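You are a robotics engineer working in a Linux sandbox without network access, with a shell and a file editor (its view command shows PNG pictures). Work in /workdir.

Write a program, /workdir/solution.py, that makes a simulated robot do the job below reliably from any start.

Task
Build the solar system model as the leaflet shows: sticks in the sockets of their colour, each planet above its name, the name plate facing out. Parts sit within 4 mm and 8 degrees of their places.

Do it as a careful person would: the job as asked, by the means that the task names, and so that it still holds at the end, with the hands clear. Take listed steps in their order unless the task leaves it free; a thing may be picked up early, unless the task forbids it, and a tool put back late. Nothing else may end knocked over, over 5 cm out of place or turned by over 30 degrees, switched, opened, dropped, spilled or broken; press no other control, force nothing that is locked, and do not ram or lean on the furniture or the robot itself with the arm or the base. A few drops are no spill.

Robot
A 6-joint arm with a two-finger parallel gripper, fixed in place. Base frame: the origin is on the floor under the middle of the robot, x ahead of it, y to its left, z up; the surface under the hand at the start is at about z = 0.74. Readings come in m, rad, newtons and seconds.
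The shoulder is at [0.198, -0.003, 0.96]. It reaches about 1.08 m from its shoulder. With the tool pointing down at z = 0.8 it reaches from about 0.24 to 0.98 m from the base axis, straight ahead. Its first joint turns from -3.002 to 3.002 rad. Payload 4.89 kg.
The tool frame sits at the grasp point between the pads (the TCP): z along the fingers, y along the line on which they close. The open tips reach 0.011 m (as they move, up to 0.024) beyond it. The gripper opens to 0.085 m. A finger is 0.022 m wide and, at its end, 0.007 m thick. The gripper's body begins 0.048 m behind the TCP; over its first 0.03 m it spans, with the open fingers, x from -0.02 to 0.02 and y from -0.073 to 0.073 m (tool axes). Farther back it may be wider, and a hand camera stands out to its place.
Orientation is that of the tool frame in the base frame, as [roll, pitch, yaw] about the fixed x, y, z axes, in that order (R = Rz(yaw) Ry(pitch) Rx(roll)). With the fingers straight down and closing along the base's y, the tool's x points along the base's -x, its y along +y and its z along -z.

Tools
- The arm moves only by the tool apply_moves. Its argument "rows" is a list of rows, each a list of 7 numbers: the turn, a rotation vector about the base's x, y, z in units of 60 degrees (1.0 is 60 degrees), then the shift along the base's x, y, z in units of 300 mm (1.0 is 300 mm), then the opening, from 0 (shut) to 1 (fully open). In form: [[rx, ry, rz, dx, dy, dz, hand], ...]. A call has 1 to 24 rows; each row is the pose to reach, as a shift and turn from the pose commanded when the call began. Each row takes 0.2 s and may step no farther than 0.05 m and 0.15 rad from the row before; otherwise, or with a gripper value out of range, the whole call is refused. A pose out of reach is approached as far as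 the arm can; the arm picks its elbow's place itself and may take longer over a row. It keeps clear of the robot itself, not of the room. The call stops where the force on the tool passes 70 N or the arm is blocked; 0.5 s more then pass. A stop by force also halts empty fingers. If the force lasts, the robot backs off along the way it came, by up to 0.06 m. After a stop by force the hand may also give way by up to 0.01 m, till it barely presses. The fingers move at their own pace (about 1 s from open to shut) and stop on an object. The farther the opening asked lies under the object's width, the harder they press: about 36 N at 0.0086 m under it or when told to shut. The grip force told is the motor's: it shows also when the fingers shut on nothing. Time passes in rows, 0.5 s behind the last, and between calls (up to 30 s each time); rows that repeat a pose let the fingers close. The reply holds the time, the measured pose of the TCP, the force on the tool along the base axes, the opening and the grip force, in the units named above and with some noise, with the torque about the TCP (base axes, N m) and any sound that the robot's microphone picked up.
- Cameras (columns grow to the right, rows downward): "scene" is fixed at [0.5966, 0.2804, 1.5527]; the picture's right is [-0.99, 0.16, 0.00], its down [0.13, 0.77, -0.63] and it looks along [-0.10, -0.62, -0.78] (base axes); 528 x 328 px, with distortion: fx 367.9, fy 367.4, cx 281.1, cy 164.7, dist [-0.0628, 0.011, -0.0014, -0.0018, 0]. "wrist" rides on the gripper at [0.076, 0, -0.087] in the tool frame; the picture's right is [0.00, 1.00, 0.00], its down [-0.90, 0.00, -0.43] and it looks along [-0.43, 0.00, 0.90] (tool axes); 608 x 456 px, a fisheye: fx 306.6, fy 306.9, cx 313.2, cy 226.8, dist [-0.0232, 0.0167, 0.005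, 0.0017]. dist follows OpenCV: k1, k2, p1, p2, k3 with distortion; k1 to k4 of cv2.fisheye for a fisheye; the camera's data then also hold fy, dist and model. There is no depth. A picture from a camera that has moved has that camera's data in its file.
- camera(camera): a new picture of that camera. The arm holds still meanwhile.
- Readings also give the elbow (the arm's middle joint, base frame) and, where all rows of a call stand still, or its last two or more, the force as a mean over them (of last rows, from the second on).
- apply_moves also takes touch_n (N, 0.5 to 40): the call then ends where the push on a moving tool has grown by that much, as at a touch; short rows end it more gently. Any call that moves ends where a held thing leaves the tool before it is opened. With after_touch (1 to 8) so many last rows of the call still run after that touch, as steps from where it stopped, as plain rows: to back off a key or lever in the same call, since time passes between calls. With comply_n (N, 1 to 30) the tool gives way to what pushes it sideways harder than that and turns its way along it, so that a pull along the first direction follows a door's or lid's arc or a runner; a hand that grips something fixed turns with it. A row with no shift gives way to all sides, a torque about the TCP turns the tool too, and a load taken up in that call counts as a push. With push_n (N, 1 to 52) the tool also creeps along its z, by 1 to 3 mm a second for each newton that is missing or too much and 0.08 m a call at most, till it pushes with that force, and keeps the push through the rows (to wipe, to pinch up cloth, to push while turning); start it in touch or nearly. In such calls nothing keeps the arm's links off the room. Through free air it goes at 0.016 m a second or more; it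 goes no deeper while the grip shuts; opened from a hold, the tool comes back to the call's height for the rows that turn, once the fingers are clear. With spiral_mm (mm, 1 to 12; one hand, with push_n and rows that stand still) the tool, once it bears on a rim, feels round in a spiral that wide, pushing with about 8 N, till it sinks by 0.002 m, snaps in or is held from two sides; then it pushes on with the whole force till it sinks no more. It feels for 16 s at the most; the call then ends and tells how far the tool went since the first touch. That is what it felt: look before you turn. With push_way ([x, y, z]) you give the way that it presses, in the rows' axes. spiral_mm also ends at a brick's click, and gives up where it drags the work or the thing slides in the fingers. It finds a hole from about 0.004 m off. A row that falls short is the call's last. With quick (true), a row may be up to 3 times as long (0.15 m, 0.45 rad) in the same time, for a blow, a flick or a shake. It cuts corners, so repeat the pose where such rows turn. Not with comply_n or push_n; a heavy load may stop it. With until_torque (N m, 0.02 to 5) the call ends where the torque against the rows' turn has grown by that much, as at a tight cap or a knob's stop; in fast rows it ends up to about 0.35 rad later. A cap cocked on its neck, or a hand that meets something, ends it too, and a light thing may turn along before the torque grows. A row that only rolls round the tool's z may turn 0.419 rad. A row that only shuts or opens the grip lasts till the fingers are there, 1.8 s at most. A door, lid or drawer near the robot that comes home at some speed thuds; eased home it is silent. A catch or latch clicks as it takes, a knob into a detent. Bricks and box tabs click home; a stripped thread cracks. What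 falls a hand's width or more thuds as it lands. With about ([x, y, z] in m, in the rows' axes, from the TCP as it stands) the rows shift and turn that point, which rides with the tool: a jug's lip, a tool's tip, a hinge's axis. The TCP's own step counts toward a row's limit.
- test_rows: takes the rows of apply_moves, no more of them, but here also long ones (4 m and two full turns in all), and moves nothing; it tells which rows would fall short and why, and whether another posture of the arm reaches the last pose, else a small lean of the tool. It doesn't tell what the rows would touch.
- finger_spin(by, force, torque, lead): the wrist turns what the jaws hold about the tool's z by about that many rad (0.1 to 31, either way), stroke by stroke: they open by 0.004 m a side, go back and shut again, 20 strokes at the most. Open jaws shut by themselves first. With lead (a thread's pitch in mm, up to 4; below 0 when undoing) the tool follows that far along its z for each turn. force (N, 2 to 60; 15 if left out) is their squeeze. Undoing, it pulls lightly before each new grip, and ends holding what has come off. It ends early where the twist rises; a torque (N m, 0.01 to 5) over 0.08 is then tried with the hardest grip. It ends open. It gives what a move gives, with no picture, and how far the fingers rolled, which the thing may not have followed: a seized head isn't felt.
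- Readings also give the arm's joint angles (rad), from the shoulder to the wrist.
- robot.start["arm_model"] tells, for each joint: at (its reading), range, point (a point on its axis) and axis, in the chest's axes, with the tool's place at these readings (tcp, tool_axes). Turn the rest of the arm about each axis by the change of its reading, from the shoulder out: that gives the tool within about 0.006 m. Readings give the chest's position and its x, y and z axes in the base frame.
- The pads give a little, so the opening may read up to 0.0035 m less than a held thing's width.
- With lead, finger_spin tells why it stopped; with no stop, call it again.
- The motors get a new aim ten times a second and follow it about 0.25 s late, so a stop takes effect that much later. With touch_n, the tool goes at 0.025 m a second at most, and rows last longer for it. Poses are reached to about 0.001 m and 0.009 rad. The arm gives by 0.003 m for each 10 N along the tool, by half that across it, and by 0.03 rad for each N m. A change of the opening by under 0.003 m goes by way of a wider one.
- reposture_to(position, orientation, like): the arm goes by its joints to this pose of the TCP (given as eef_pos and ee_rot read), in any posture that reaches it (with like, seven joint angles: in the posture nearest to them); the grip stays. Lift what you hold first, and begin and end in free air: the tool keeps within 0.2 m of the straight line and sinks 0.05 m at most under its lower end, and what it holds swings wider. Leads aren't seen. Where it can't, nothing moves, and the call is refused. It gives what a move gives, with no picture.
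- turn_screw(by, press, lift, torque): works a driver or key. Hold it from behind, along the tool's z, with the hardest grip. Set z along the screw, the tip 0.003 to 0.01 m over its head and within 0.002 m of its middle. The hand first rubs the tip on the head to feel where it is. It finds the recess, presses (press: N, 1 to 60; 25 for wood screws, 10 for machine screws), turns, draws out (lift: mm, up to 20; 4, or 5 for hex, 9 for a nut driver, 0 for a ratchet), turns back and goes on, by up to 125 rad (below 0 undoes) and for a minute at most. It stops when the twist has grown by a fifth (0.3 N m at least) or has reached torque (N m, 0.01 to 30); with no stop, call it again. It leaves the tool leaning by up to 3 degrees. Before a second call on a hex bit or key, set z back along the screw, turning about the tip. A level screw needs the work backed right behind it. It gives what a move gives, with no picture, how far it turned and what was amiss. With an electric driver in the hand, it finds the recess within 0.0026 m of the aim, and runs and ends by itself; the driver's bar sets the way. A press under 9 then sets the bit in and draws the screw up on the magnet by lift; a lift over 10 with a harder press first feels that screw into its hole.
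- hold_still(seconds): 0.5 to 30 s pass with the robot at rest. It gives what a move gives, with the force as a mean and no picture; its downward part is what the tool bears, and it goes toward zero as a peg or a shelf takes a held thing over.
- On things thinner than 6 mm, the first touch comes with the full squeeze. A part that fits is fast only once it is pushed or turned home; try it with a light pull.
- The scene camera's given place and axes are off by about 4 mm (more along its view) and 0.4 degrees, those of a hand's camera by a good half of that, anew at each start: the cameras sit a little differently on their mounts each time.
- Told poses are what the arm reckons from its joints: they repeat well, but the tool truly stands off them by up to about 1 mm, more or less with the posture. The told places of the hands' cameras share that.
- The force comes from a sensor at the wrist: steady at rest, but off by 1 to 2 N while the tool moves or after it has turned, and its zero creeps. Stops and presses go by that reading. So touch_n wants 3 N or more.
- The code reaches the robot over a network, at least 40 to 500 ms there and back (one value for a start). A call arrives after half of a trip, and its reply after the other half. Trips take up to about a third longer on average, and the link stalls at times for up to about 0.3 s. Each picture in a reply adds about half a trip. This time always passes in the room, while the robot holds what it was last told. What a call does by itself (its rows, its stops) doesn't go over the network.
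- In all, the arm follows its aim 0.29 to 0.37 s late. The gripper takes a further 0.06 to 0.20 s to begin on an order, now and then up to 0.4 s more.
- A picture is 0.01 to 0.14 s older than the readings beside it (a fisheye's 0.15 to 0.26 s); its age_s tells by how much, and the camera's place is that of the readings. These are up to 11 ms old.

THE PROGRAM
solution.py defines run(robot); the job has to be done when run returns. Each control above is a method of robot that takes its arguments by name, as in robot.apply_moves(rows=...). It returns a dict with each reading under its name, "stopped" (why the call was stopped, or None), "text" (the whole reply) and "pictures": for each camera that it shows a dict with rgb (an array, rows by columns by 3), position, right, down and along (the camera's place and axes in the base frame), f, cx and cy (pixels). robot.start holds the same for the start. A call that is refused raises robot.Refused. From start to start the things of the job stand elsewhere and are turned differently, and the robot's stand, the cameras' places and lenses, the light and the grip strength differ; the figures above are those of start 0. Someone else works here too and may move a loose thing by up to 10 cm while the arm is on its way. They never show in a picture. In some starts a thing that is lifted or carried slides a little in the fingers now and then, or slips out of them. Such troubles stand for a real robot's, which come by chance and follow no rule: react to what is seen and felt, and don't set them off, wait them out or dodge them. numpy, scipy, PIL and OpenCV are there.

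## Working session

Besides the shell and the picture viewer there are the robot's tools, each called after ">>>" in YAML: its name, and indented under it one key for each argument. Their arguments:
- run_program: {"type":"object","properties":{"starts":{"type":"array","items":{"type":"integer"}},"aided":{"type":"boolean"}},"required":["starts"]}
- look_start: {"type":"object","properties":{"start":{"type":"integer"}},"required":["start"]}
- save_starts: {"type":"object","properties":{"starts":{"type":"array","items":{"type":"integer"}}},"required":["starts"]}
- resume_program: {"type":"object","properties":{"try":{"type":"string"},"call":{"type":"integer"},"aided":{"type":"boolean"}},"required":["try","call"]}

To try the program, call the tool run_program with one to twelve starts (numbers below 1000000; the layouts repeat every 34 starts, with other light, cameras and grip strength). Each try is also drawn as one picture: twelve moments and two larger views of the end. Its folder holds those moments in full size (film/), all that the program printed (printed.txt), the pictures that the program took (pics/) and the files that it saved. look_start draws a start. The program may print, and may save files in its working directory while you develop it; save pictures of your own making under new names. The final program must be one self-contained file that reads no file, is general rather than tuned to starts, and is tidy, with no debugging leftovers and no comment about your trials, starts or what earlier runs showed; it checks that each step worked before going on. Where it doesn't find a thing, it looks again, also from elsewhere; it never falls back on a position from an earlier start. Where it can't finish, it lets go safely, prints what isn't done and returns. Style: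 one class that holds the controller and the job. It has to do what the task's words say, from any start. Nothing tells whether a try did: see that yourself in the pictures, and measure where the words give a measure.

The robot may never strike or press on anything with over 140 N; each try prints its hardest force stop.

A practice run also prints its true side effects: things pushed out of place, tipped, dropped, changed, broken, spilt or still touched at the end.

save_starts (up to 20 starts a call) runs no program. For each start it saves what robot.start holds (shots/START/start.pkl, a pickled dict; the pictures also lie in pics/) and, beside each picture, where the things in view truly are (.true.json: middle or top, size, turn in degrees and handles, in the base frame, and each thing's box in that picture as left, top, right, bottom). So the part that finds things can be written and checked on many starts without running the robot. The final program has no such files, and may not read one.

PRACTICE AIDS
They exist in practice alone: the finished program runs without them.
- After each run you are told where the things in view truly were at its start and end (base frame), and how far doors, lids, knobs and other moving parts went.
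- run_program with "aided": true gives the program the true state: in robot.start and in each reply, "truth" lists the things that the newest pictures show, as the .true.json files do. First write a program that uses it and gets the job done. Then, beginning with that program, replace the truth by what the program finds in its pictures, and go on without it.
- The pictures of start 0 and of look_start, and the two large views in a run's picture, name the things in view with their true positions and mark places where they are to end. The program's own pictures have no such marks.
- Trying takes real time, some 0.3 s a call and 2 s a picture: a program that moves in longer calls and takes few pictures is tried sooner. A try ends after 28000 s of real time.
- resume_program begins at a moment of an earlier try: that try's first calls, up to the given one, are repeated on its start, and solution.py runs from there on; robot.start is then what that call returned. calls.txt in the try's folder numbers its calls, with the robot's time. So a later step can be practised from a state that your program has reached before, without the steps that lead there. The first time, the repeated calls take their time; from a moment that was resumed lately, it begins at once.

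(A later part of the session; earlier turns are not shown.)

```bash
cd /workdir && cat src/30_motion.py src/40_vision.py
```

```text
    # ------------------------------------------------------------------ the arm

    @property
    def position(self):
        return np.array(self.reading["eef_pos"], float)

    @property
    def axes(self):
        return Rotation.from_euler("xyz", self.reading["ee_rot"]).as_matrix()

    @staticmethod
    def arm_lengths(start):
        model = start["arm_model"]
        points, tcp = np.array(model["point"]), np.array(model["tcp"])
        across, tool = np.array(model["axis"][1]), np.array(model["axis"][6])

        def span(a, b):
            return np.linalg.norm(np.cross(a - b, across))

        hand = (tcp - points[5]) @ tool
        return Bag(hub=points[0] + start["chest position"], upper=span(points[3], points[1]),
                   fore=span(points[4], points[3]), wrist=span(tcp - hand * tool, points[4]), hand=hand,
                   offset=(tcp - hand * tool - points[0]) @ across, limits=np.array(model["range"])[[0, 1, 3, 4, 5, 6]])

    def posture(self, position, axes):
        """The elbow-up joint angles for a pose and spheres along the wrist and forearm; None if out of reach."""
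        arm, tool = self.arm, axes[:, 2]
        wrist = position - arm.hand * tool - arm.hub
        radius = np.hypot(*wrist[:2])
        if radius < arm.offset + 0.01:
            return None
        swivel = np.arctan2(wrist[1], wrist[0]) - np.arcsin(arm.offset / radius)
        out, across, _ = self.spin(swivel).T
        link = self.unit(np.cross(tool, across))
        knuckle = wrist - arm.wrist * link
        reach, rise = knuckle @ out, knuckle[2]
        bend = (reach ** 2 + rise ** 2 - arm.upper ** 2 - arm.fore ** 2) / (2 * arm.upper * arm.fore)
        if abs(bend) >= 1:
            return None
        elbow = np.arccos(bend)
        shoulder = np.arctan2(reach, rise) - np.arctan2(arm.fore * np.sin(elbow), arm.upper + arm.fore * bend)
        joints = np.array([swivel, shoulder, elbow, shoulder + elbow + np.arctan2(link[2], link @ out),
                           np.arccos(tool @ across), np.arctan2(np.cross(axes[:, 0], link) @ tool, -link @ axes[:, 0])])
        if (joints < arm.limits[:, 0] + 0.08).any() or (joints > arm.limits[:, 1] - 0.08).any():
            return None
        forearm_end = knuckle - arm.offset * across
        elbow_spot = arm.upper * (np.sin(shoulder) * out + np.cos(shoulder) * UP)
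        spots = [wrist, wrist - 0.03 * tool, knuckle, knuckle - 0.03 * link, knuckle - arm.offset / 2 * across,
                 forearm_end - 0.02 * across, *np.linspace(forearm_end, elbow_spot, 7)]
        return Bag(joints=joints, heading=swivel - joints[5], links=arm.hub + spots)

    @staticmethod
    def link_clearance(posture, spheres):
        tall = spheres[spheres[:, 2] > posture.links[:, 2].min() - 0.15]
        distance = np.linalg.norm(posture.links[:, None] - tall[:, :3], axis=2) - tall[:, 3]
        return min(distance.min(initial=1.0), posture.links[:, 2].min() - DISC_Z) - 0.055

    def lean_and_heading(self, position, axes):
        """An orientation as a lean from straight down and a heading that counts the wrist's winding."""
        lean = self.swing(-UP, axes[:, 2])
        forward = -lean.T @ axes[:, 0]
        heading = np.arctan2(forward[1], forward[0])
        posture = self.posture(position, axes)
        joints = self.reading["joint angles"]
        wound = posture.heading if posture else joints[0] - joints[6]
        return self.turn_vector(lean), wound + self.wrap(heading - wound)

    def crossing(self, start, goal, step):
        """Poses from one pose to another, straight where that keeps away from the robot's stand."""
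        (lean0, heading0), (lean1, heading1) = self.lean_and_heading(*start), self.lean_and_heading(*goal)
        angle = np.linalg.norm(lean1 - lean0) + abs(heading1 - heading0)
        count = int(max(np.linalg.norm(goal[0] - start[0]) / step, angle / 0.135)) + 1
        hub = self.arm.hub[:2]
        least = min(0.36, np.linalg.norm(start[0][:2] - hub), np.linalg.norm(goal[0][:2] - hub))
        poses = []
        for t in np.arange(1, count + 1) / count:
            position = start[0] + t * (goal[0] - start[0])
            position[:2] = hub + (position[:2] - hub) * max(1, least / np.linalg.norm(position[:2] - hub))
            axes = self.turn(lean0 + t * (lean1 - lean0)) @ self.downward(heading0 + t * (heading1 - heading0))
            poses.append((position, axes))
        return poses

    @staticmethod
    def straight(start, goal, axes, step):
        count = int(np.linalg.norm(goal - start) / step) + 1
        return [(start + (goal - start) * k / count, axes) for k in range(1, count + 1)]

    def route(self, start, goal, boxes, spheres, step=0.04, margin=0.02):
        """The poses up, across and down, at the least height that keeps clear; None if the arm cannot follow."""
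        for height in np.arange(max(start[0][2], goal[0][2]), 1.25, 0.02):
            over = [np.append(pose[0][:2], height) for pose in (start, goal)]
            poses = self.crossing((over[0], start[1]), (over[1], goal[1]), step)
            if any(self.clearance(*pose, boxes, spheres) < margin or self.headroom(*pose, boxes) < margin for pose in poses):
                continue
            postures = [self.posture(*pose) for pose in poses]
            if None in postures:
                return None
            if all(self.link_clearance(posture, spheres) > 0.01 for posture in postures):
                rise = self.straight(start[0], over[0], start[1], step) if height > start[0][2] + 0.002 else []
                sink = self.straight(over[1], goal[0], goal[1], step) if height > goal[0][2] else []
                return rise, poses, sink
        return None

    def rows(self, poses, origin):
        return [[*map(float, self.turn_vector(axes @ origin[1].T) / np.radians(60)),
                 *map(float, (position - origin[0]) / 0.3), float(self.opening / FULL_GAP)] for position, axes in poses]

    def reachable(self, poses):
        """Asks the robot whether it can follow these poses from where it stands."""
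        picked = [poses[k] for k in np.linspace(0, len(poses) - 1, min(24, len(poses))).round().astype(int)]
        try:
            return "fall short" not in self.robot.test_rows(rows=self.rows(picked, (self.position, self.axes)))["text"]
        except self.robot.Refused:
            return False

    def follow(self, poses, rest=0, **options):
        """Moves through the poses, then rests for so many rows. Tells whether it got through."""
        origin = (self.position, self.axes)
        poses = list(poses) + [poses[-1]] * rest
        for first in range(0, len(poses), 24):
            batch = poses[first:first + 24]
            self.reading = self.robot.apply_moves(rows=self.rows(batch, origin), **options)
            if self.reading["stopped"] or "out of reach" in self.reading["text"]:
                return False
            origin = batch[-1]
        return True

    def slide(self, position, axes=None, step=0.02, rest=0, **options):
        """A short straight move."""
        axes = self.axes if axes is None else axes
        change = self.turn_vector(axes @ self.axes.T)
        count = int(max(np.linalg.norm(position - self.position) / step, np.linalg.norm(change) / 0.1)) + 1
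        poses = [(self.position + t * (position - self.position), self.turn(t * change) @ self.axes)
                 for t in np.arange(1, count + 1) / count]
        return self.follow(poses, rest, **options)

    def set_opening(self, gap):
        self.opening = float(np.clip(gap, 0, FULL_GAP))
        self.follow([(self.position, self.axes)])

    def carried_boxes(self, held):
        """The hand with what it holds."""
        if held is None:
            return self.hand_boxes(self.opening)
        spheres = self.part_spheres(self.altered(held.part, centre=held.centre, axes=held.axes))
        spheres = spheres[np.linspace(0, len(spheres) - 1, min(len(spheres), 16)).round().astype(int)]
        return np.vstack([self.hand_boxes(held.width), spheres[:, [0, 1, 2, 0, 1, 2, 3]]])

    def travel(self, position, axes, gap=FULL_GAP, onward=0.0):
        """Goes to a pose over all that is in the way, if the arm can also go on down from there by so much.

        An empty hand opens to the gap on the way across."""
        boxes, step = self.carried_boxes(self.held), 0.025
        if self.held is None:
            boxes, step = np.vstack([boxes, self.hand_boxes(gap)[:8]]), 0.04
        legs = self.route((self.position, self.axes), (position, axes), boxes, self.obstacles(), step)
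        if legs is None or not self.reachable([*legs[0], *legs[1], *legs[2], (position - onward * UP, axes)]):
            return False
        rise, across, sink = legs
        if self.held is None and gap != self.opening:
            if rise and not self.follow(rise):
                return False
            rise, across, self.opening = [], across + across[-1:] * (5 - len(across)), gap
        return self.follow(rise + across + sink, rest=2)

    def room(self, option, spheres):
        """How much room the hand and arm have at an option's pose and on the way straight up from it."""
        position, axes = option.position, option.axes
        posture = self.posture(position, axes)
        if posture is None or self.inside("table", position + axes @ CAMERA) < -0.18:
            return -1.0
        room = self.link_clearance(posture, spheres)
        for rise in (0, 0.015, 0.035, 0.06, 0.09, 0.12):
            if room > 0:
                room = min(room, self.clearance(position + rise * UP, axes, option.boxes, spheres))
        return room

    def ranked(self, options, spheres, least=0.001, ample=0.012):
        """The options (Bags of position, axes, gap, boxes and cost) that have room, the best first."""
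        heading = self.lean_and_heading(self.position, self.axes)[1]
        queue = [(option.cost, number, False, option) for number, option in enumerate(options)]
        heapq.heapify(queue)
        while queue:
            cost, number, rated, option = heapq.heappop(queue)
            if rated:
                yield option
                continue
            option.room = self.room(option, spheres)
            if option.room > least:
                cost += 3 * max(0.0, 1 - option.room / ample) ** 2
                cost += 0.08 * abs(self.lean_and_heading(option.position, option.axes)[1] - heading)
                heapq.heappush(queue, (cost, number, True, option))

    def go_over(self, options, rise):
        """Goes to so high over the first of the options that the arm can reach, and gives that option."""
        holding = self.held is not None
        for _, option in zip(range(20), options):
            if self.travel(option.position + rise * UP, option.axes, option.gap, rise):
                return option
            if holding and not self.still_holding():
                break
        return None
    # ------------------------------------------------------------------ pictures

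    def look(self, camera="wrist"):
        return self.make_view(self.robot.camera(camera=camera)["pictures"][camera], camera == "wrist")

    def make_view(self, picture, on_hand):
        rgb = picture["rgb"].astype(np.float32)
        logs = np.log(cv2.GaussianBlur(rgb, (0, 0), 1.0) + 6)
        view = Bag(lens=picture, on_hand=on_hand, tool=(self.position, self.axes), maps={},
                   sharp=cv2.GaussianBlur(rgb, (0, 0), 0.6), chroma=logs[..., [0, 2]] - logs[..., [1]], light=logs.mean(2),
                   free=np.zeros(rgb.shape[:2], np.float32))
        view.free[3:-3, 3:-3] = 1
        view.grain = np.median(np.linalg.norm(np.diff(view.sharp[60:260:2, 150:450], axis=1), axis=2))
        if on_hand:
            self.mask_hand(view, self.reading["finger_gap"])
        return view

    def mask_hand(self, view, gap):
        """Marks the fingers, the palm and the dark corners as telling nothing."""
        y, z = gap / 2, self.finger_reach(gap)
        pad = [(0.011, y, z), (0.011, y + 0.008, z), (0.011, y + 0.015, z - 0.013), (0.011, y + 0.015, z - 0.04), (0.011, y, z - 0.04)]
        links = [(0.0195, y + 0.001, z - 0.04), (0.0195, y + 0.032, z - 0.042), (0.0195, 0.075, -0.06),
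                 (0.0195, 0.075, -0.09), (0.0195, 0.007, -0.08)]
        palm = [(0.021, 0.0, -0.053), (0.021, 0.025, -0.053), (0.03, 0.04, -0.075), (0.03, 0.04, -0.1), (0.03, 0.0, -0.1)]
        for shape in (pad, links, palm):
            for side in (1, -1):
                spots = np.vstack([np.array(shape) * [face, side, 1] for face in (1, -1)])
                pixels = self.project(view, view.tool[0] + spots @ view.tool[1].T)
                cv2.fillConvexPoly(view.free, cv2.convexHull(pixels.round().astype(np.int32)), 0)
        rows, columns = np.indices(view.free.shape)
        view.free[np.hypot(columns - view.lens["cx"], rows - view.lens["cy"]) > 1.03 * view.lens["f"]] = 0

    def camera_pose(self, view, mount=None):
        """The camera's place and axes, with the hand camera's mounting error taken out."""
        lens = view.lens
        eye, frame = np.array(lens["position"], float), np.array([lens["right"], lens["down"], lens["along"]], float).T
        if not view.on_hand:
            return eye, frame
        mount, tool = self.mount if mount is None else mount, view.tool[1]
        return eye + tool @ mount[:3], self.turn(tool @ mount[3:]) @ frame

    def project(self, view, points, mount=None):
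        eye, frame = self.camera_pose(view, mount)
        x, y, z = np.moveaxis((points - eye) @ frame, -1, 0)
        lens, k = view.lens, view.lens["dist"]
        if lens["model"] == "fisheye":
            radius = np.hypot(x, y) + 1e-12
            angle = np.arctan2(radius, z)
            square = angle * angle
            scale = angle * (1 + square * (k[0] + square * (k[1] + square * (k[2] + square * k[3])))) / radius
            u, v = x * scale, y * scale
        else:
            x, y = x / np.maximum(z, 1e-3), y / np.maximum(z, 1e-3)
            square = np.minimum(x * x + y * y, 2.0)
            scale = 1 + square * (k[0] + square * (k[1] + square * k[4]))
            u = x * scale + 2 * k[2] * x * y + k[3] * (square + 2 * x * x)
            v = y * scale + 2 * k[3] * x * y + k[2] * (square + 2 * y * y)
        return np.stack([lens["f"] * u + lens["cx"], lens["fy"] * v + lens["cy"]], -1)

    @staticmethod
    def sample(image, pixels, method=cv2.INTER_LINEAR):
        """The image's values at pixels of shape (n, 2) or (n, m, 2); 0 outside it."""
        grid = np.clip(pixels, -10, 5000).astype(np.float32)
        values = cv2.remap(image, grid if grid.ndim == 3 else grid[None], None, method)
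        return values if grid.ndim == 3 else values[0]

    def likeness(self, view, colour):
        """How much each pixel looks like the colour, from 0 to 1."""
        if colour not in view.maps:
            chroma = view.chroma - self.tint

            def bell(name, along, across):
                wanted = np.array(COLOURS[name], np.float32)
                size = np.linalg.norm(wanted)
                u, v = wanted / size if size else (1.0, 0.0)
                off = chroma - wanted
                return np.exp(-0.5 * (((off[..., 0] * u + off[..., 1] * v) / (0.028 + along * size)) ** 2
                                      + ((off[..., 1] * u - off[..., 0] * v) / (0.028 + across * size)) ** 2))

            like = bell(colour, 0.25, 0.13)
            for background in ("table", "wood", "navy"):
                if background != colour:
                    like *= 1 - bell(background, 0.06, 0.02)
            view.maps[colour] = like.astype(np.float32)
        return view.maps[colour]

    def evidence(self, views, colour, points):
        """The likeness at points of shape (n, m, 3), over the views that show them; near views count most."""
        total, weights = 0.0, 1e-3
        for view in views:
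            pixels = self.project(view, points)
            weight = self.sample(view.free, pixels) / ((points - self.camera_pose(view)[0]) ** 2).sum(-1)
            total, weights = total + weight * self.sample(self.likeness(view, colour), pixels), weights + weight
        return (total / weights).astype(np.float32)

    @staticmethod
    def plane(centre, count, step, z):
        offsets = np.arange(-count, count + 1) * step
        x, y = np.meshgrid(centre[0] + offsets, centre[1] + offsets, indexing="ij")
        return np.stack([x, y, np.full_like(x, z)], -1)

    def search(self, views, marks, centre, span, yaws, step, wanted=1, allowed=None):
        """Slides a pattern over the table. Marks are (colour, weight, points at one height).

        Gives the best few (pose, score) among the places that are allowed."""
        count = int(span / step)
        border = int(max(np.hypot(*spots[:, :2].T).max() for _, _, spots in marks) / step) + 2
        layers = {}
        for colour, _, spots in marks:
            if (colour, spots[0, 2]) not in layers:
                fine = self.evidence(views, colour, self.plane(centre, 2 * (count + border), step / 2, spots[0, 2]))
                layers[colour, spots[0, 2]] = cv2.GaussianBlur(fine, (0, 0), 1.0)[::2, ::2].copy()
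        places, size = self.plane(centre, count, step, TABLE_Z), 2 * count + 1
        best, best_yaw = np.full((size, size), -9.0), np.zeros((size, size))
        for yaw in yaws:
            score = np.zeros((size, size), np.float32)
            for colour, weight, spots in marks:
                layer = layers[colour, spots[0, 2]]
                cells = np.round(spots @ self.spin(yaw)[:2].T / step).astype(int) + border
                score += sum(layer[i:i + size, j:j + size] for i, j in cells) * (weight / len(cells))
            best_yaw[score > best] = yaw
            best = np.maximum(best, score)
        if allowed:
            best[~allowed(places)] = -9
        found = []
        for _ in range(wanted):
            cell = np.unravel_index(best.argmax(), best.shape)
            found.append((np.array([*places[cell][:2], best_yaw[cell], 0.0]), best[cell]))
            best[np.linalg.norm(places - places[cell], axis=2) < 0.025] = -9
        return found

    @staticmethod
    def in_sight(eye, points, spheres):
        """Which of the points can be seen from the eye past the spheres."""
        rays, spots = points - eye, spheres[:, :3] - eye
        lengths = np.linalg.norm(rays, axis=1, keepdims=True)
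        along = (rays / lengths) @ spots.T
        hit = ((spots ** 2).sum(1) - along ** 2 < spheres[:, 3] ** 2) & (along > 0) & (along < lengths)
        return ~hit.any(1)

    def find_edges(self, view, outline, colour, reach, mount, spheres):
        """For each point of an outline, the best edge within so many pixels along its normal.

        Rows of (pixel, normal, visible, found, how much more the inside has the colour than the outside)."""
        pixels = self.project(view, outline[:, :3], mount)
        tangent = self.unit(self.project(view, outline[:, :3] + 1e-4 * outline[:, 3:6], mount) - pixels)
        normal = np.column_stack([-tangent[:, 1], tangent[:, 0]])
        steps = np.arange(-np.ceil(reach) - 1, np.ceil(reach) + 1.1, 0.5)
        strip = pixels[:, None] + steps[:, None] * normal[:, None]
        profile = self.sample(view.sharp, strip, cv2.INTER_CUBIC)
        slope = np.linalg.norm(profile[:, 2:] - profile[:, :-2], axis=-1)
        steps, strip = steps[1:-1], strip[:, 1:-1]
        merit = np.sqrt(slope) * np.exp(-0.3 * (steps / reach) ** 2)
        contrast = np.zeros_like(merit)
        if colour:
            like, shift = self.likeness(view, colour), 2.2 * normal[:, None]
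            contrast = self.sample(like, strip - shift) - self.sample(like, strip + shift)
            merit *= 0.15 + np.clip(contrast, 0, 1)
        peak = (slope[:, 1:-1] >= slope[:, :-2]) & (slope[:, 1:-1] >= slope[:, 2:])
        rows, best = np.arange(len(pixels)), 1 + np.argmax(merit[:, 1:-1] * peak, 1)
        before, at, after = (slope[rows, best + k] for k in (-1, 0, 1))
        offset = steps[best] + 0.25 * np.clip((before - after) / np.minimum(before - 2 * at + after, -1e-6), -1, 1)
        shown = outline[:, 6] * (np.minimum(*(self.sample(view.free, pixels + k * normal) for k in (-2.5, 2.5))) > 0.9)
        if spheres is not None:
            shown *= self.in_sight(self.camera_pose(view)[0], outline[:, :3], spheres)
        found = shown * peak.any(1) * np.clip(at / view.grain - 1.2, 0, 1)
        return np.column_stack([pixels + offset[:, None] * normal, normal, shown, found, contrast[:, len(steps) // 2]])

    def fit(self, views, shape, guess, spread, reach, spheres=None, with_mount=False):
        """Fits shape(values, eye) -> [(outline, colour)] to the edges in the views, past the spheres.

        The guess may be off by about reach. With with_mount, the last six values are the camera's mounting
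        error. Gives the values, the share of the visible outline that lies on edges, and its colour contrast."""
        guess, spread = np.array(guess, float), np.array(spread, float)
        values = guess.copy()

        def outlines(x):
            mount = x[-6:] if with_mount else None
            return [(view, shape(x, self.camera_pose(view, mount)[0]), mount) for view in views]

        def misses(x):
            pixels = np.vstack([self.project(view, np.vstack([outline[:, :3] for outline, _ in pieces]), mount)
                                for view, pieces, mount in outlines(x)])
            return ((pixels - edges[:, :2]) * edges[:, 2:4]).sum(1)

        for share in (1, 0.7, 0.45, 0.25, 0.1, 0):
            edges, scales = [], []
            for view, pieces, mount in outlines(values):
                distance = np.linalg.norm(pieces[0][0][:, :3].mean(0) - self.camera_pose(view)[0])
                pixels = 2 + share * min(reach * view.lens["f"] / distance, 30)
                for outline, colour in pieces:
                    edges.append(self.find_edges(view, outline, colour, pixels, mount, spheres))
                    scales.append(np.full(len(outline), 0.2 * pixels))
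            edges, scales = np.vstack(edges), np.concatenate(scales)
            miss = misses(values)
            slopes = np.column_stack([(misses(values + nudge) - miss) * 100 for nudge in np.diag(spread) / 100])
            change = np.zeros(len(values))
            for _ in range(8):
                weights = edges[:, 5] / (1 + ((miss + slopes @ change) / scales) ** 2)
                change = -np.linalg.solve(slopes.T @ (slopes * weights[:, None]) + np.eye(len(values)),
                                          slopes.T @ (weights * miss) + (values - guess) / spread)
            values = values + change * spread
        hits, visible = edges[:, 5] * (np.abs(miss + slopes @ change) < 0.8), max(edges[:, 4].sum(), 12)
        return Bag(values=values, share=hits.sum() / visible, contrast=edges[:, 4] @ edges[:, 6] / visible)
```

```bash
cd /workdir && cat src/50_survey.py src/60_parts.py src/65_study.py
```

```text
    # ------------------------------------------------------------------ the things on the table

    def thing_marks(self, name):
        """The pattern of colours by which a thing is found."""
        def rim(size, z, count=8):
            return self.polygon(self.corners(*size, z), count)[:, :3]

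        def circle(centre, radius, count):
            return self.arc(np.array(centre, float), UP, radius, count)[:, :3]

        if name == "base":
            marks = [("navy", 1, circle([0, 0, DISC_Z], 0.123, 24)), ("navy", -1, circle([0, 0, DISC_Z], 0.152, 24))]
            return marks + [(colour, 0.25, np.array([self.socket_spot(n, RIM_Z - 0.004) for n in SOCKETS if SOCKETS[n][2] == colour]))
                            for colour in ("red", "yellow", "green", "blue")]
        if name == "leaflet":
            sheet = [("paper", 0.25, self.leaflet_spots(np.linspace(-0.2, 0.2, 9), up)) for up in (0.008, 0.285)]
            sheet += [("paper", 0.25, self.leaflet_spots([-0.11, 0.02, 0.06, 0.18], 0.045))]
            discs = [("navy", 0.4, self.leaflet_spots([-0.06, -0.03, 0.10, 0.125], 0.035)),
                     ("navy", 0.4, self.leaflet_spots([-0.18, -0.15, -0.09, 0.0, 0.08, 0.16], 0.205))]
            return sheet + discs + [("table", 0.3, np.column_stack([np.linspace(-0.2, 0.2, 9), np.full((9, 2), (-0.015, TABLE_Z))]))]
        size = np.array(SIZES[name])
        if name == "table":
            return [("table", 1, rim(size - 0.04, TABLE_Z, 14)), ("table", -1, rim(size + 0.04, TABLE_Z, 14))]
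        if name == "bin":
            return [("paper", 0.6, rim(size - 0.02, BIN_Z)), ("table", -0.4, rim(size - 0.02, BIN_Z)),
                    ("paper", -0.3, rim(size + 0.05, BIN_Z)), ("cloth", 0.6, rim(size / 3, 0.81, 3))]
        marks = [("wood", 1, rim(size - 0.02, BOARD_Z)), ("wood", -1, rim(size + 0.02, BOARD_Z))]
        if name == "tray":
            return marks + [("cream", 0.25, circle([0, PEDESTAL_Y, 0.76], 0.025, 10))]
        return marks + [(colour, 0.15, np.array([[x, y, 0.785] for c, x, y in CUPS if c == colour]))
                        for colour in ("red", "yellow", "green", "blue")]

    def thing_outline(self, name, pose, eye):
        if name == "base":
            pieces = [(self.arc(self.place_in(pose, [0, 0, DISC_Z]), UP, DISC_RADIUS, 100), "navy")]
            filled = [part.seat for part in self.parts if part.done]
            rims = []
            for socket in SOCKETS:
                top, extra = self.place_in(pose, self.socket_spot(socket, RIM_Z)), 0.002 * (socket == "Sun")
                if socket in filled:
                    rims.append(self.rod_outline(top - 0.02 * UP, top, 0.009 + 1.5 * extra, eye, 5, (False, False)))
                else:
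                    rims += [self.arc(top, UP, 0.0051 + extra, 12), self.arc(top, UP, 0.009 + 1.5 * extra, 10, top - eye, 1.4)]
            return pieces + [(np.vstack(rims), None)]
        if name == "leaflet":
            corners = self.leaflet_spots(np.array([-1, 1, 1, -1]) * LEAFLET_WIDTH / 2, np.array([0, 0, 1, 1]) * LEAFLET_HEIGHT)
            return [(self.polygon(self.place_in(pose, corners), 25), "paper")]
        z, colour = dict(table=(TABLE_Z, "table"), bin=(BIN_Z, "paper")).get(name, (BOARD_Z, "wood"))
        return [(self.polygon(self.place_in(pose, self.corners(*SIZES[name], z)), 25), colour)]

    def fit_thing(self, name, views, pose, reach):
        return self.fit(views, lambda x, eye: self.thing_outline(name, x, eye), pose, [0.01, 0.01, 0.05, 0.0003], reach)

    def find_thing(self, name, views, centre, span, yaws=np.radians(np.arange(0, 360, 4))):
        """Searches for a thing around a place, first coarsely, and notes its pose. Tells whether it was found."""
        marks = self.thing_marks(name)
        (pose, _), = self.search(views, marks, centre, span, yaws, 0.02 if name == "table" else 0.01)
        (pose, score), = self.search(views, marks, pose, 0.024, pose[2] + np.radians(np.arange(-8, 8.1, 1)), 0.004)
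        fit = self.fit_thing(name, views, pose, 0.008)
        self.note("find", name, fit.values, score, fit.share)
        if score < 0.35:
            return False
        self.things[name] = fit.values
        return True

    def bearing(self, spot):
        return np.arctan2(*(spot[:2] - self.arm.hub[:2])[::-1])

    def view_from_above(self, spot):
        """A picture of a spot from high up, as near over it as the arm reaches."""
        heading, distance = self.bearing(spot), np.linalg.norm(spot[:2] - self.arm.hub[:2])
        for radius in np.clip(distance + 0.03, (0.36, 0.45, 0.45), (0.8, 0.72, 0.6)):
            position = np.append(self.arm.hub[:2] + radius * self.spin(heading)[:2, 0], OVERVIEW_Z)
            if self.travel(position, self.downward(heading, np.clip(2.2 * (distance + 0.03 - radius), 0, 0.5) - 0.2)):
                break
        return self.look()

    def overview(self):
        """Pictures of the whole table top."""
        spots = [(-0.33, -0.15, 0), (-0.02, -0.22, 0), (0.15, 0.02, 0), (0.44, 0.06, 0), (0.4, -0.22, 0)]
        spots = self.place_in(self.things["table"], spots)
        if np.linalg.norm(spots[-1, :2] - self.position[:2]) < np.linalg.norm(spots[0, :2] - self.position[:2]):
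            spots = spots[::-1]
        return [self.view_from_above(spot) for spot in spots]

    def balance_colours(self, views):
        """Takes the colour of the table around the base as the reference for all others."""
        spots = self.arc(self.place_in(self.things["base"], [0, 0, TABLE_Z]), UP, DISC_RADIUS + 0.03, 300)[:, :3]
        seen = [self.project(view, spots) for view in views]
        tints = np.vstack([self.sample(view.chroma, pixels)[self.sample(view.free, pixels) > 0.9]
                           for view, pixels in zip(views, seen)])
        tint = np.array(TABLE_TINT)
        for reach in (0.15, 0.1, 0.06, 0.04):
            near = np.linalg.norm(tints - tint, axis=1) < reach
            tint = np.median(tints[near], 0) if near.sum() > 10 else tint
        self.tint = tint.astype(np.float32)
        for view in views:
            view.maps.clear()

    def calibrate(self):
        """Looks at the base with the hand turned several ways, which tells how the camera sits on the hand."""
        centre = self.place_in(self.things["base"], [0, 0, 0.88])
        away = self.bearing(centre) - 0.25
        views = []
        for turn, pitch, rise in ((2.6, 0, 0), (1.3, 0, 0.04), (0, 0, 0), (0, -0.4, 0.08), (-1.3, 0, 0), (-2.6, 0, 0.04)):
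            axes = self.downward(away + turn, pitch)
            if self.travel(centre + rise * UP - 0.01 * axes[:, 0], axes):
                views.append(self.look())
        if len(views) < 3:
            return False
        self.balance_colours(views)
        spread = [0.005, 0.005, 0.02, 0.0004] + [0.003] * 3 + [0.005] * 3
        fit = self.fit(views, lambda x, eye: self.thing_outline("base", x, eye),
                       np.append(self.things["base"], self.mount), spread, 0.005, with_mount=True)
        self.note("calibrate", fit.values, fit.share, self.tint)
        if fit.share < 0.6:
            return False
        self.things["base"], self.mount = fit.values[:4], fit.values[4:]
        return True

    def survey(self):
        """Finds the table, the base and the other large things. Gives pictures of the whole table, or None."""
        pictures = self.robot.start["pictures"]
        views = [self.make_view(pictures[name], name == "wrist") for name in pictures]
        self.slide(np.append(self.position[:2], max(self.position[2], OVERVIEW_Z)), step=0.04)
        for bearing in (None, -0.6, 0.4, -1.5, 1.3):
            if bearing is not None:
                views.append(self.view_from_above(self.arm.hub + 0.55 * self.spin(bearing)[:, 0]))
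            if self.find_thing("base", views, np.array([0.45, 0.0]), 0.75):
                break
        else:
            return None
        base = self.things["base"]
        views = [view for view in views if view.on_hand] + [self.view_from_above(base)]
        if not self.find_thing("base", views[-1:], base, 0.15):
            return None
        self.balance_colours(views)
        if not self.find_thing("table", views, base, 0.45, np.radians(np.arange(0, 180, 3))):
            return None
        if self.local("table", self.arm.hub)[1] > 0:
            self.things["table"][2] += np.pi
        views = self.overview()
        table = self.things["table"] = self.fit_thing("table", views, self.things["table"], 0.02).values
        if not all([self.find_thing(name, views, table, 0.6) for name in ("base", "rack", "tray", "leaflet")]):
            return None
        self.find_thing("bin", views, table, 0.6, table[2] + np.radians([-8, -4, 0, 4, 8, 82, 86, 90, 94, 98]))
        if not self.calibrate():
            return None
        for view in views:
            view.maps.clear()
        for name in ("rack", "tray"):
            self.things[name] = self.fit_thing(name, views, self.things[name], 0.004).values
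        return views


    # ------------------------------------------------------------------ finding and measuring the parts

    def list_parts(self):
        """The parts in the order of the leaflet. Those that the kit keeps in a holder are expected there."""
        cups = {colour: [(x, y) for c, x, y in CUPS if c == colour] for colour in STICKS}
        rack, tray = self.things["rack"], self.things["tray"]

        def part(kind, name, colour, seat, radius, half, centre=None, axes=np.eye(3)):
            return Bag(kind=kind, name=name, colour=colour, seat=seat, radius=radius, half=half, centre=centre, axes=axes,
                       views=[], not_at=[], kept=centre is not None, done=False)

        def stick(seat):
            colour = SOCKETS[seat][2]
            radius, length = STICKS[colour]
            centre = self.place_in(rack, [*cups[colour].pop(), BOARD_Z + length / 2])
            return part("stick", f"{colour} stick of {seat}", colour, seat, radius, length / 2, centre)

        def ball(seat):
            colour, radius, _ = BALLS[seat]
            return part("ball", seat, colour, seat, radius, np.sqrt(radius ** 2 - FLAT_RADIUS ** 2))

        planets = ("Mars", "Mercury", "Earth", "Venus", "Saturn", "Jupiter", "Neptune", "Uranus")
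        ring = part("ring", "ring", "cream", "Saturn", RING_OUTER, RING_THICKNESS / 2, self.place_in(tray, [0, PEDESTAL_Y, 0.7585]))
        plate = part("plate", "name plate", "white", None, PLATE[0] / 2, PLATE[2] / 2,
                     self.place_in(rack, [0, HOLDER_Y, BOARD_Z + PLATE[2] / 2]), self.spin(rack[2]))
        return [*map(stick, planets), *map(ball, planets), ring, stick("Sun"), ball("Sun"), plate]

    def part_outline(self, part, centre, axes, eye):
        axis = axes[:, 2]
        if part.kind == "stick":
            return self.rod_outline(centre - part.half * axis, centre + part.half * axis, part.radius, eye, 20)
        if part.kind == "plate":
            return self.box_outline(centre, axes, PLATE, np.where((eye - part.centre) @ part.axes > 0, 1, -1))
        facing = axis if (eye - part.centre) @ part.axes[:, 2] > 0 else -axis
        if part.kind == "ring":
            far = centre - eye
            return np.vstack([self.arc(centre + part.half * facing, facing, RING_OUTER, 24, far, 1.5),
                              self.arc(centre - part.half * facing, facing, RING_OUTER, 24, -far, 1.5),
                              self.arc(centre + part.half * facing, -facing, RING_INNER, 16, -far, 1.5)])
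        outline = self.ball_outline(centre, part.radius, eye)
        if part.name != "Saturn":
            return outline
        middle = centre - COLLAR_DROP * axis
        collar = self.arc(middle, facing, COLLAR_RADIUS, 48)
        rays = self.unit(outline[:, :3] - eye)
        crossings = eye + rays * ((middle - eye) @ axis / (rays @ axis + 1e-9))[:, None]
        outline[:, 6] = np.linalg.norm(crossings - middle, axis=1) > COLLAR_RADIUS
        collar[:, 6] = self.in_sight(eye, 2 * collar[:, :3] - eye, np.array([[*centre, part.radius]]))
        return np.vstack([outline, collar])

    def fit_part(self, part, views, shift, turn=(1e-3, 1e-3, 1e-3), reach=0.004, frame=np.eye(3), pivot=None):
        """A copy of the part, fitted to the views. It may shift along the frame's axes and turn about them by so much."""
        pivot = part.centre if pivot is None else pivot

        def pose(x):
            change = self.turn(frame @ x[3:])
            return pivot + change @ (part.centre - pivot) + frame @ x[:3], change @ part.axes

        spheres = self.obstacles(part.name)
        apart = np.linalg.norm(spheres[:, :3] - part.centre, axis=1)
        spheres = spheres[(apart < 0.2) & (spheres[:, 2] > part.centre[2] - max(part.half, part.radius))]
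        fit = self.fit(views, lambda x, eye: [(self.part_outline(part, *pose(x), eye), part.colour)],
                       np.zeros(6), [*shift, *turn], reach, spheres)
        centre, axes = pose(fit.values)
        return self.altered(part, centre=centre, axes=axes, share=fit.share, contrast=fit.contrast)

    def part_patterns(self, part):
        """The ways in which a part may rest: (marks, height of its centre over the ground, axes, yaws to try)."""
        z, radius, colour = BOARD_Z - 0.002, part.radius, part.colour
        lying, yaws = self.turn([np.pi / 2, 0, 0]), np.radians(np.arange(0, 180, 6))

        def circle(size, height, count=12):
            return self.arc((z + height) * UP, UP, size, count)[:, :3]

        def rim(width, depth, height):
            return self.polygon(self.corners(width, depth, z + height), 8)[:, :3]

        if part.kind == "ball":
            marks = [(colour, 0.4, circle(0.35 * radius, radius)), (colour, 0.6, circle(0.7 * radius, radius)),
                     (colour, -1, circle(radius + 0.007, radius, 20))]
            return [(marks, radius - 0.0005, np.eye(3), [0])]
        if part.kind == "ring":
            marks = [(colour, 1, circle(0.025, 0.005, 20)), (colour, -0.5, circle(0.035, 0.005, 20)), (colour, -0.5, circle(0.013, 0.005))]
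            return [(marks, part.half, np.eye(3), [0])]
        if part.kind == "plate":
            return [([(colour, 1, rim(0.06, 0.018, 0.004)), (colour, -1, rim(0.08, 0.038, 0.004))], PLATE[1] / 2, lying, yaws),
                    ([(colour, 1, rim(0.06, 0.001, 0.022)), (colour, -1, rim(0.08, 0.03, 0.022))], part.half, np.eye(3), yaws)]
        flat = [(colour, 1, rim(0.001, 1.8 * part.half, radius)), (colour, -1, rim(2 * radius + 0.012, 2 * part.half + 0.012, radius))]
        upright = [mark for height in np.linspace(0.7, 1.9, 4) * part.half
                   for mark in ((colour, 0.25, circle(0.001, height, 2)), (colour, -0.25, circle(radius + 0.008, height)))]
        return [(flat, radius, lying, yaws), (upright, part.half, np.eye(3), [0])]

    def unexplained(self, view, part):
        """The view without the other parts, the sockets, the leaflet and the bin."""
        spheres = self.obstacles(part.name, "rack", "tray")
        spheres = spheres[spheres[:, 2] + spheres[:, 3] > DISC_Z + 0.002]
        eye, frame = self.camera_pose(view)
        spheres = spheres[self.unit(spheres[:, :3] - eye) @ frame[:, 2] > 0.3]
        sizes = 1.1 * view.lens["f"] * spheres[:, 3] / np.linalg.norm(spheres[:, :3] - eye, axis=1) + 1
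        free = view.free.copy()
        for (u, v), size in zip(self.project(view, spheres[:, :3]), sizes):
            cv2.circle(free, (round(u), round(v)), round(size), 0, -1)
        return self.altered(view, free=free)

    def find_part(self, part, views, centre, span):
        """Searches the views for a part around a place and notes the likeliest pose. Tells whether there was one."""
        def allowed(places):
            free = (self.inside("table", places) > 0) & (self.inside("leaflet", places) < 0)
            if "bin" in self.things:
                free &= self.inside("bin", places) < 0
            for spot in part.not_at:
                free &= np.linalg.norm(places[..., :2] - spot[:2], axis=-1) > 0.015
            return free

        masked, best = [self.unexplained(view, part) for view in views], None
        for marks, height, axes, yaws in self.part_patterns(part):
            for pose, score in self.search(masked, marks, centre, span, yaws, 0.004, 3, allowed):
                if score > 0.12:
                    spot = np.append(pose[:2], 0)
                    guess = self.altered(part, centre=spot + (self.ground(spot) + height) * UP, axes=self.spin(pose[2]) @ axes)
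                    near = sorted(views, key=lambda view: np.linalg.norm(self.camera_pose(view)[0] - guess.centre))[:3]
                    turn = (0.3, 0.3, 1e-3) if part.name == "Saturn" else (0.03, 0.03, 0.1)
                    found = self.fit_part(guess, near, (0.005, 0.005, 0.002), turn, 0.006)
                    found.merit = found.share * (score + max(found.contrast, 0))
                    self.note("   candidate", part.name, found.centre, score, found.share, found.contrast)
                    if best is None or found.merit > best.merit:
                        best = found
        if best is None or best.merit < 0.15:
            return False
        part.centre, part.axes = best.centre, best.axes
        return True

    @staticmethod
    def is_seen(fitted):
        return fitted.share > 0.5 and fitted.contrast > 0.1

    def look_at(self, part, headings, pitch, slant):
        """A close picture of a part, which lies at this slant from the fingers' direction; None if there is no room."""
        others, options = self.obstacles(part.name), []
        boxes = self.hand_boxes(FULL_GAP)
        for rank, distance in enumerate((0.165, 0.19, 0.22, 0.26, 0.31)):
            for heading in headings:
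                for cost, tilt in ((0, pitch), (1.5, pitch - 0.25), (2, pitch + 0.2)):
                    axes = self.downward(heading, tilt)
                    eye = part.centre - distance * axes @ [-np.sin(slant), 0, np.cos(slant)]
                    option = Bag(position=eye - axes @ CAMERA, axes=axes, gap=FULL_GAP, boxes=boxes, cost=cost + 0.4 * rank)
                    if self.headroom(option.position, axes, boxes) > 0.018 and self.in_sight(eye, part.centre[None], others)[0]:
                        options.append(option)
        return self.go_over(self.ranked(options, self.obstacles(), 0.012, 0.02), 0) and self.look()

    def study(self, part):
        """Looks at a part from above and from the sides to tell exactly how it lies. Tells whether it is there."""
        view = self.look_at(part, np.radians(np.arange(0, 360, 30)), 0, 0.3)
        if view is None:
            return False
        turn = (0.1, 0.1, 0.1) if part.kind != "ball" else (0.3, 0.3, 1e-3) if part.name == "Saturn" else (1e-3,) * 3
        fitted = self.fit_part(part, [view], (0.005, 0.005, 0.002), turn, 0.008)
        self.note("study", part.name, fitted.centre, fitted.share, fitted.contrast)
        if not self.is_seen(fitted) and not self.find_part(part, [view], part.centre, 0.12):
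            return False
        if self.is_seen(fitted):
            part.centre, part.axes = fitted.centre, fitted.axes
        views = [view]
        sides = self.bearing(part.centre) + np.radians([-135, -45, 45, 135])
        if self.lean_and_heading(self.position, self.axes)[1] > sides.mean():
            sides = sides[::-1]
        for side in sides:
            view = self.look_at(part, side + np.radians([0, -20, 20]), 0.35, 0.65)
            if view is not None:
                views.append(view)
                fitted = self.fit_part(part, views, (0.004, 0.004, 0.004), turn, 0.004)
                self.note("  side", part.name, fitted.centre, fitted.share, fitted.contrast)
                if not self.is_seen(fitted):
                    return False
                part.centre, part.axes = fitted.centre, fitted.axes
        if part.kind == "ball":
            part.axes = np.eye(3)
        part.views = views
        return True
```

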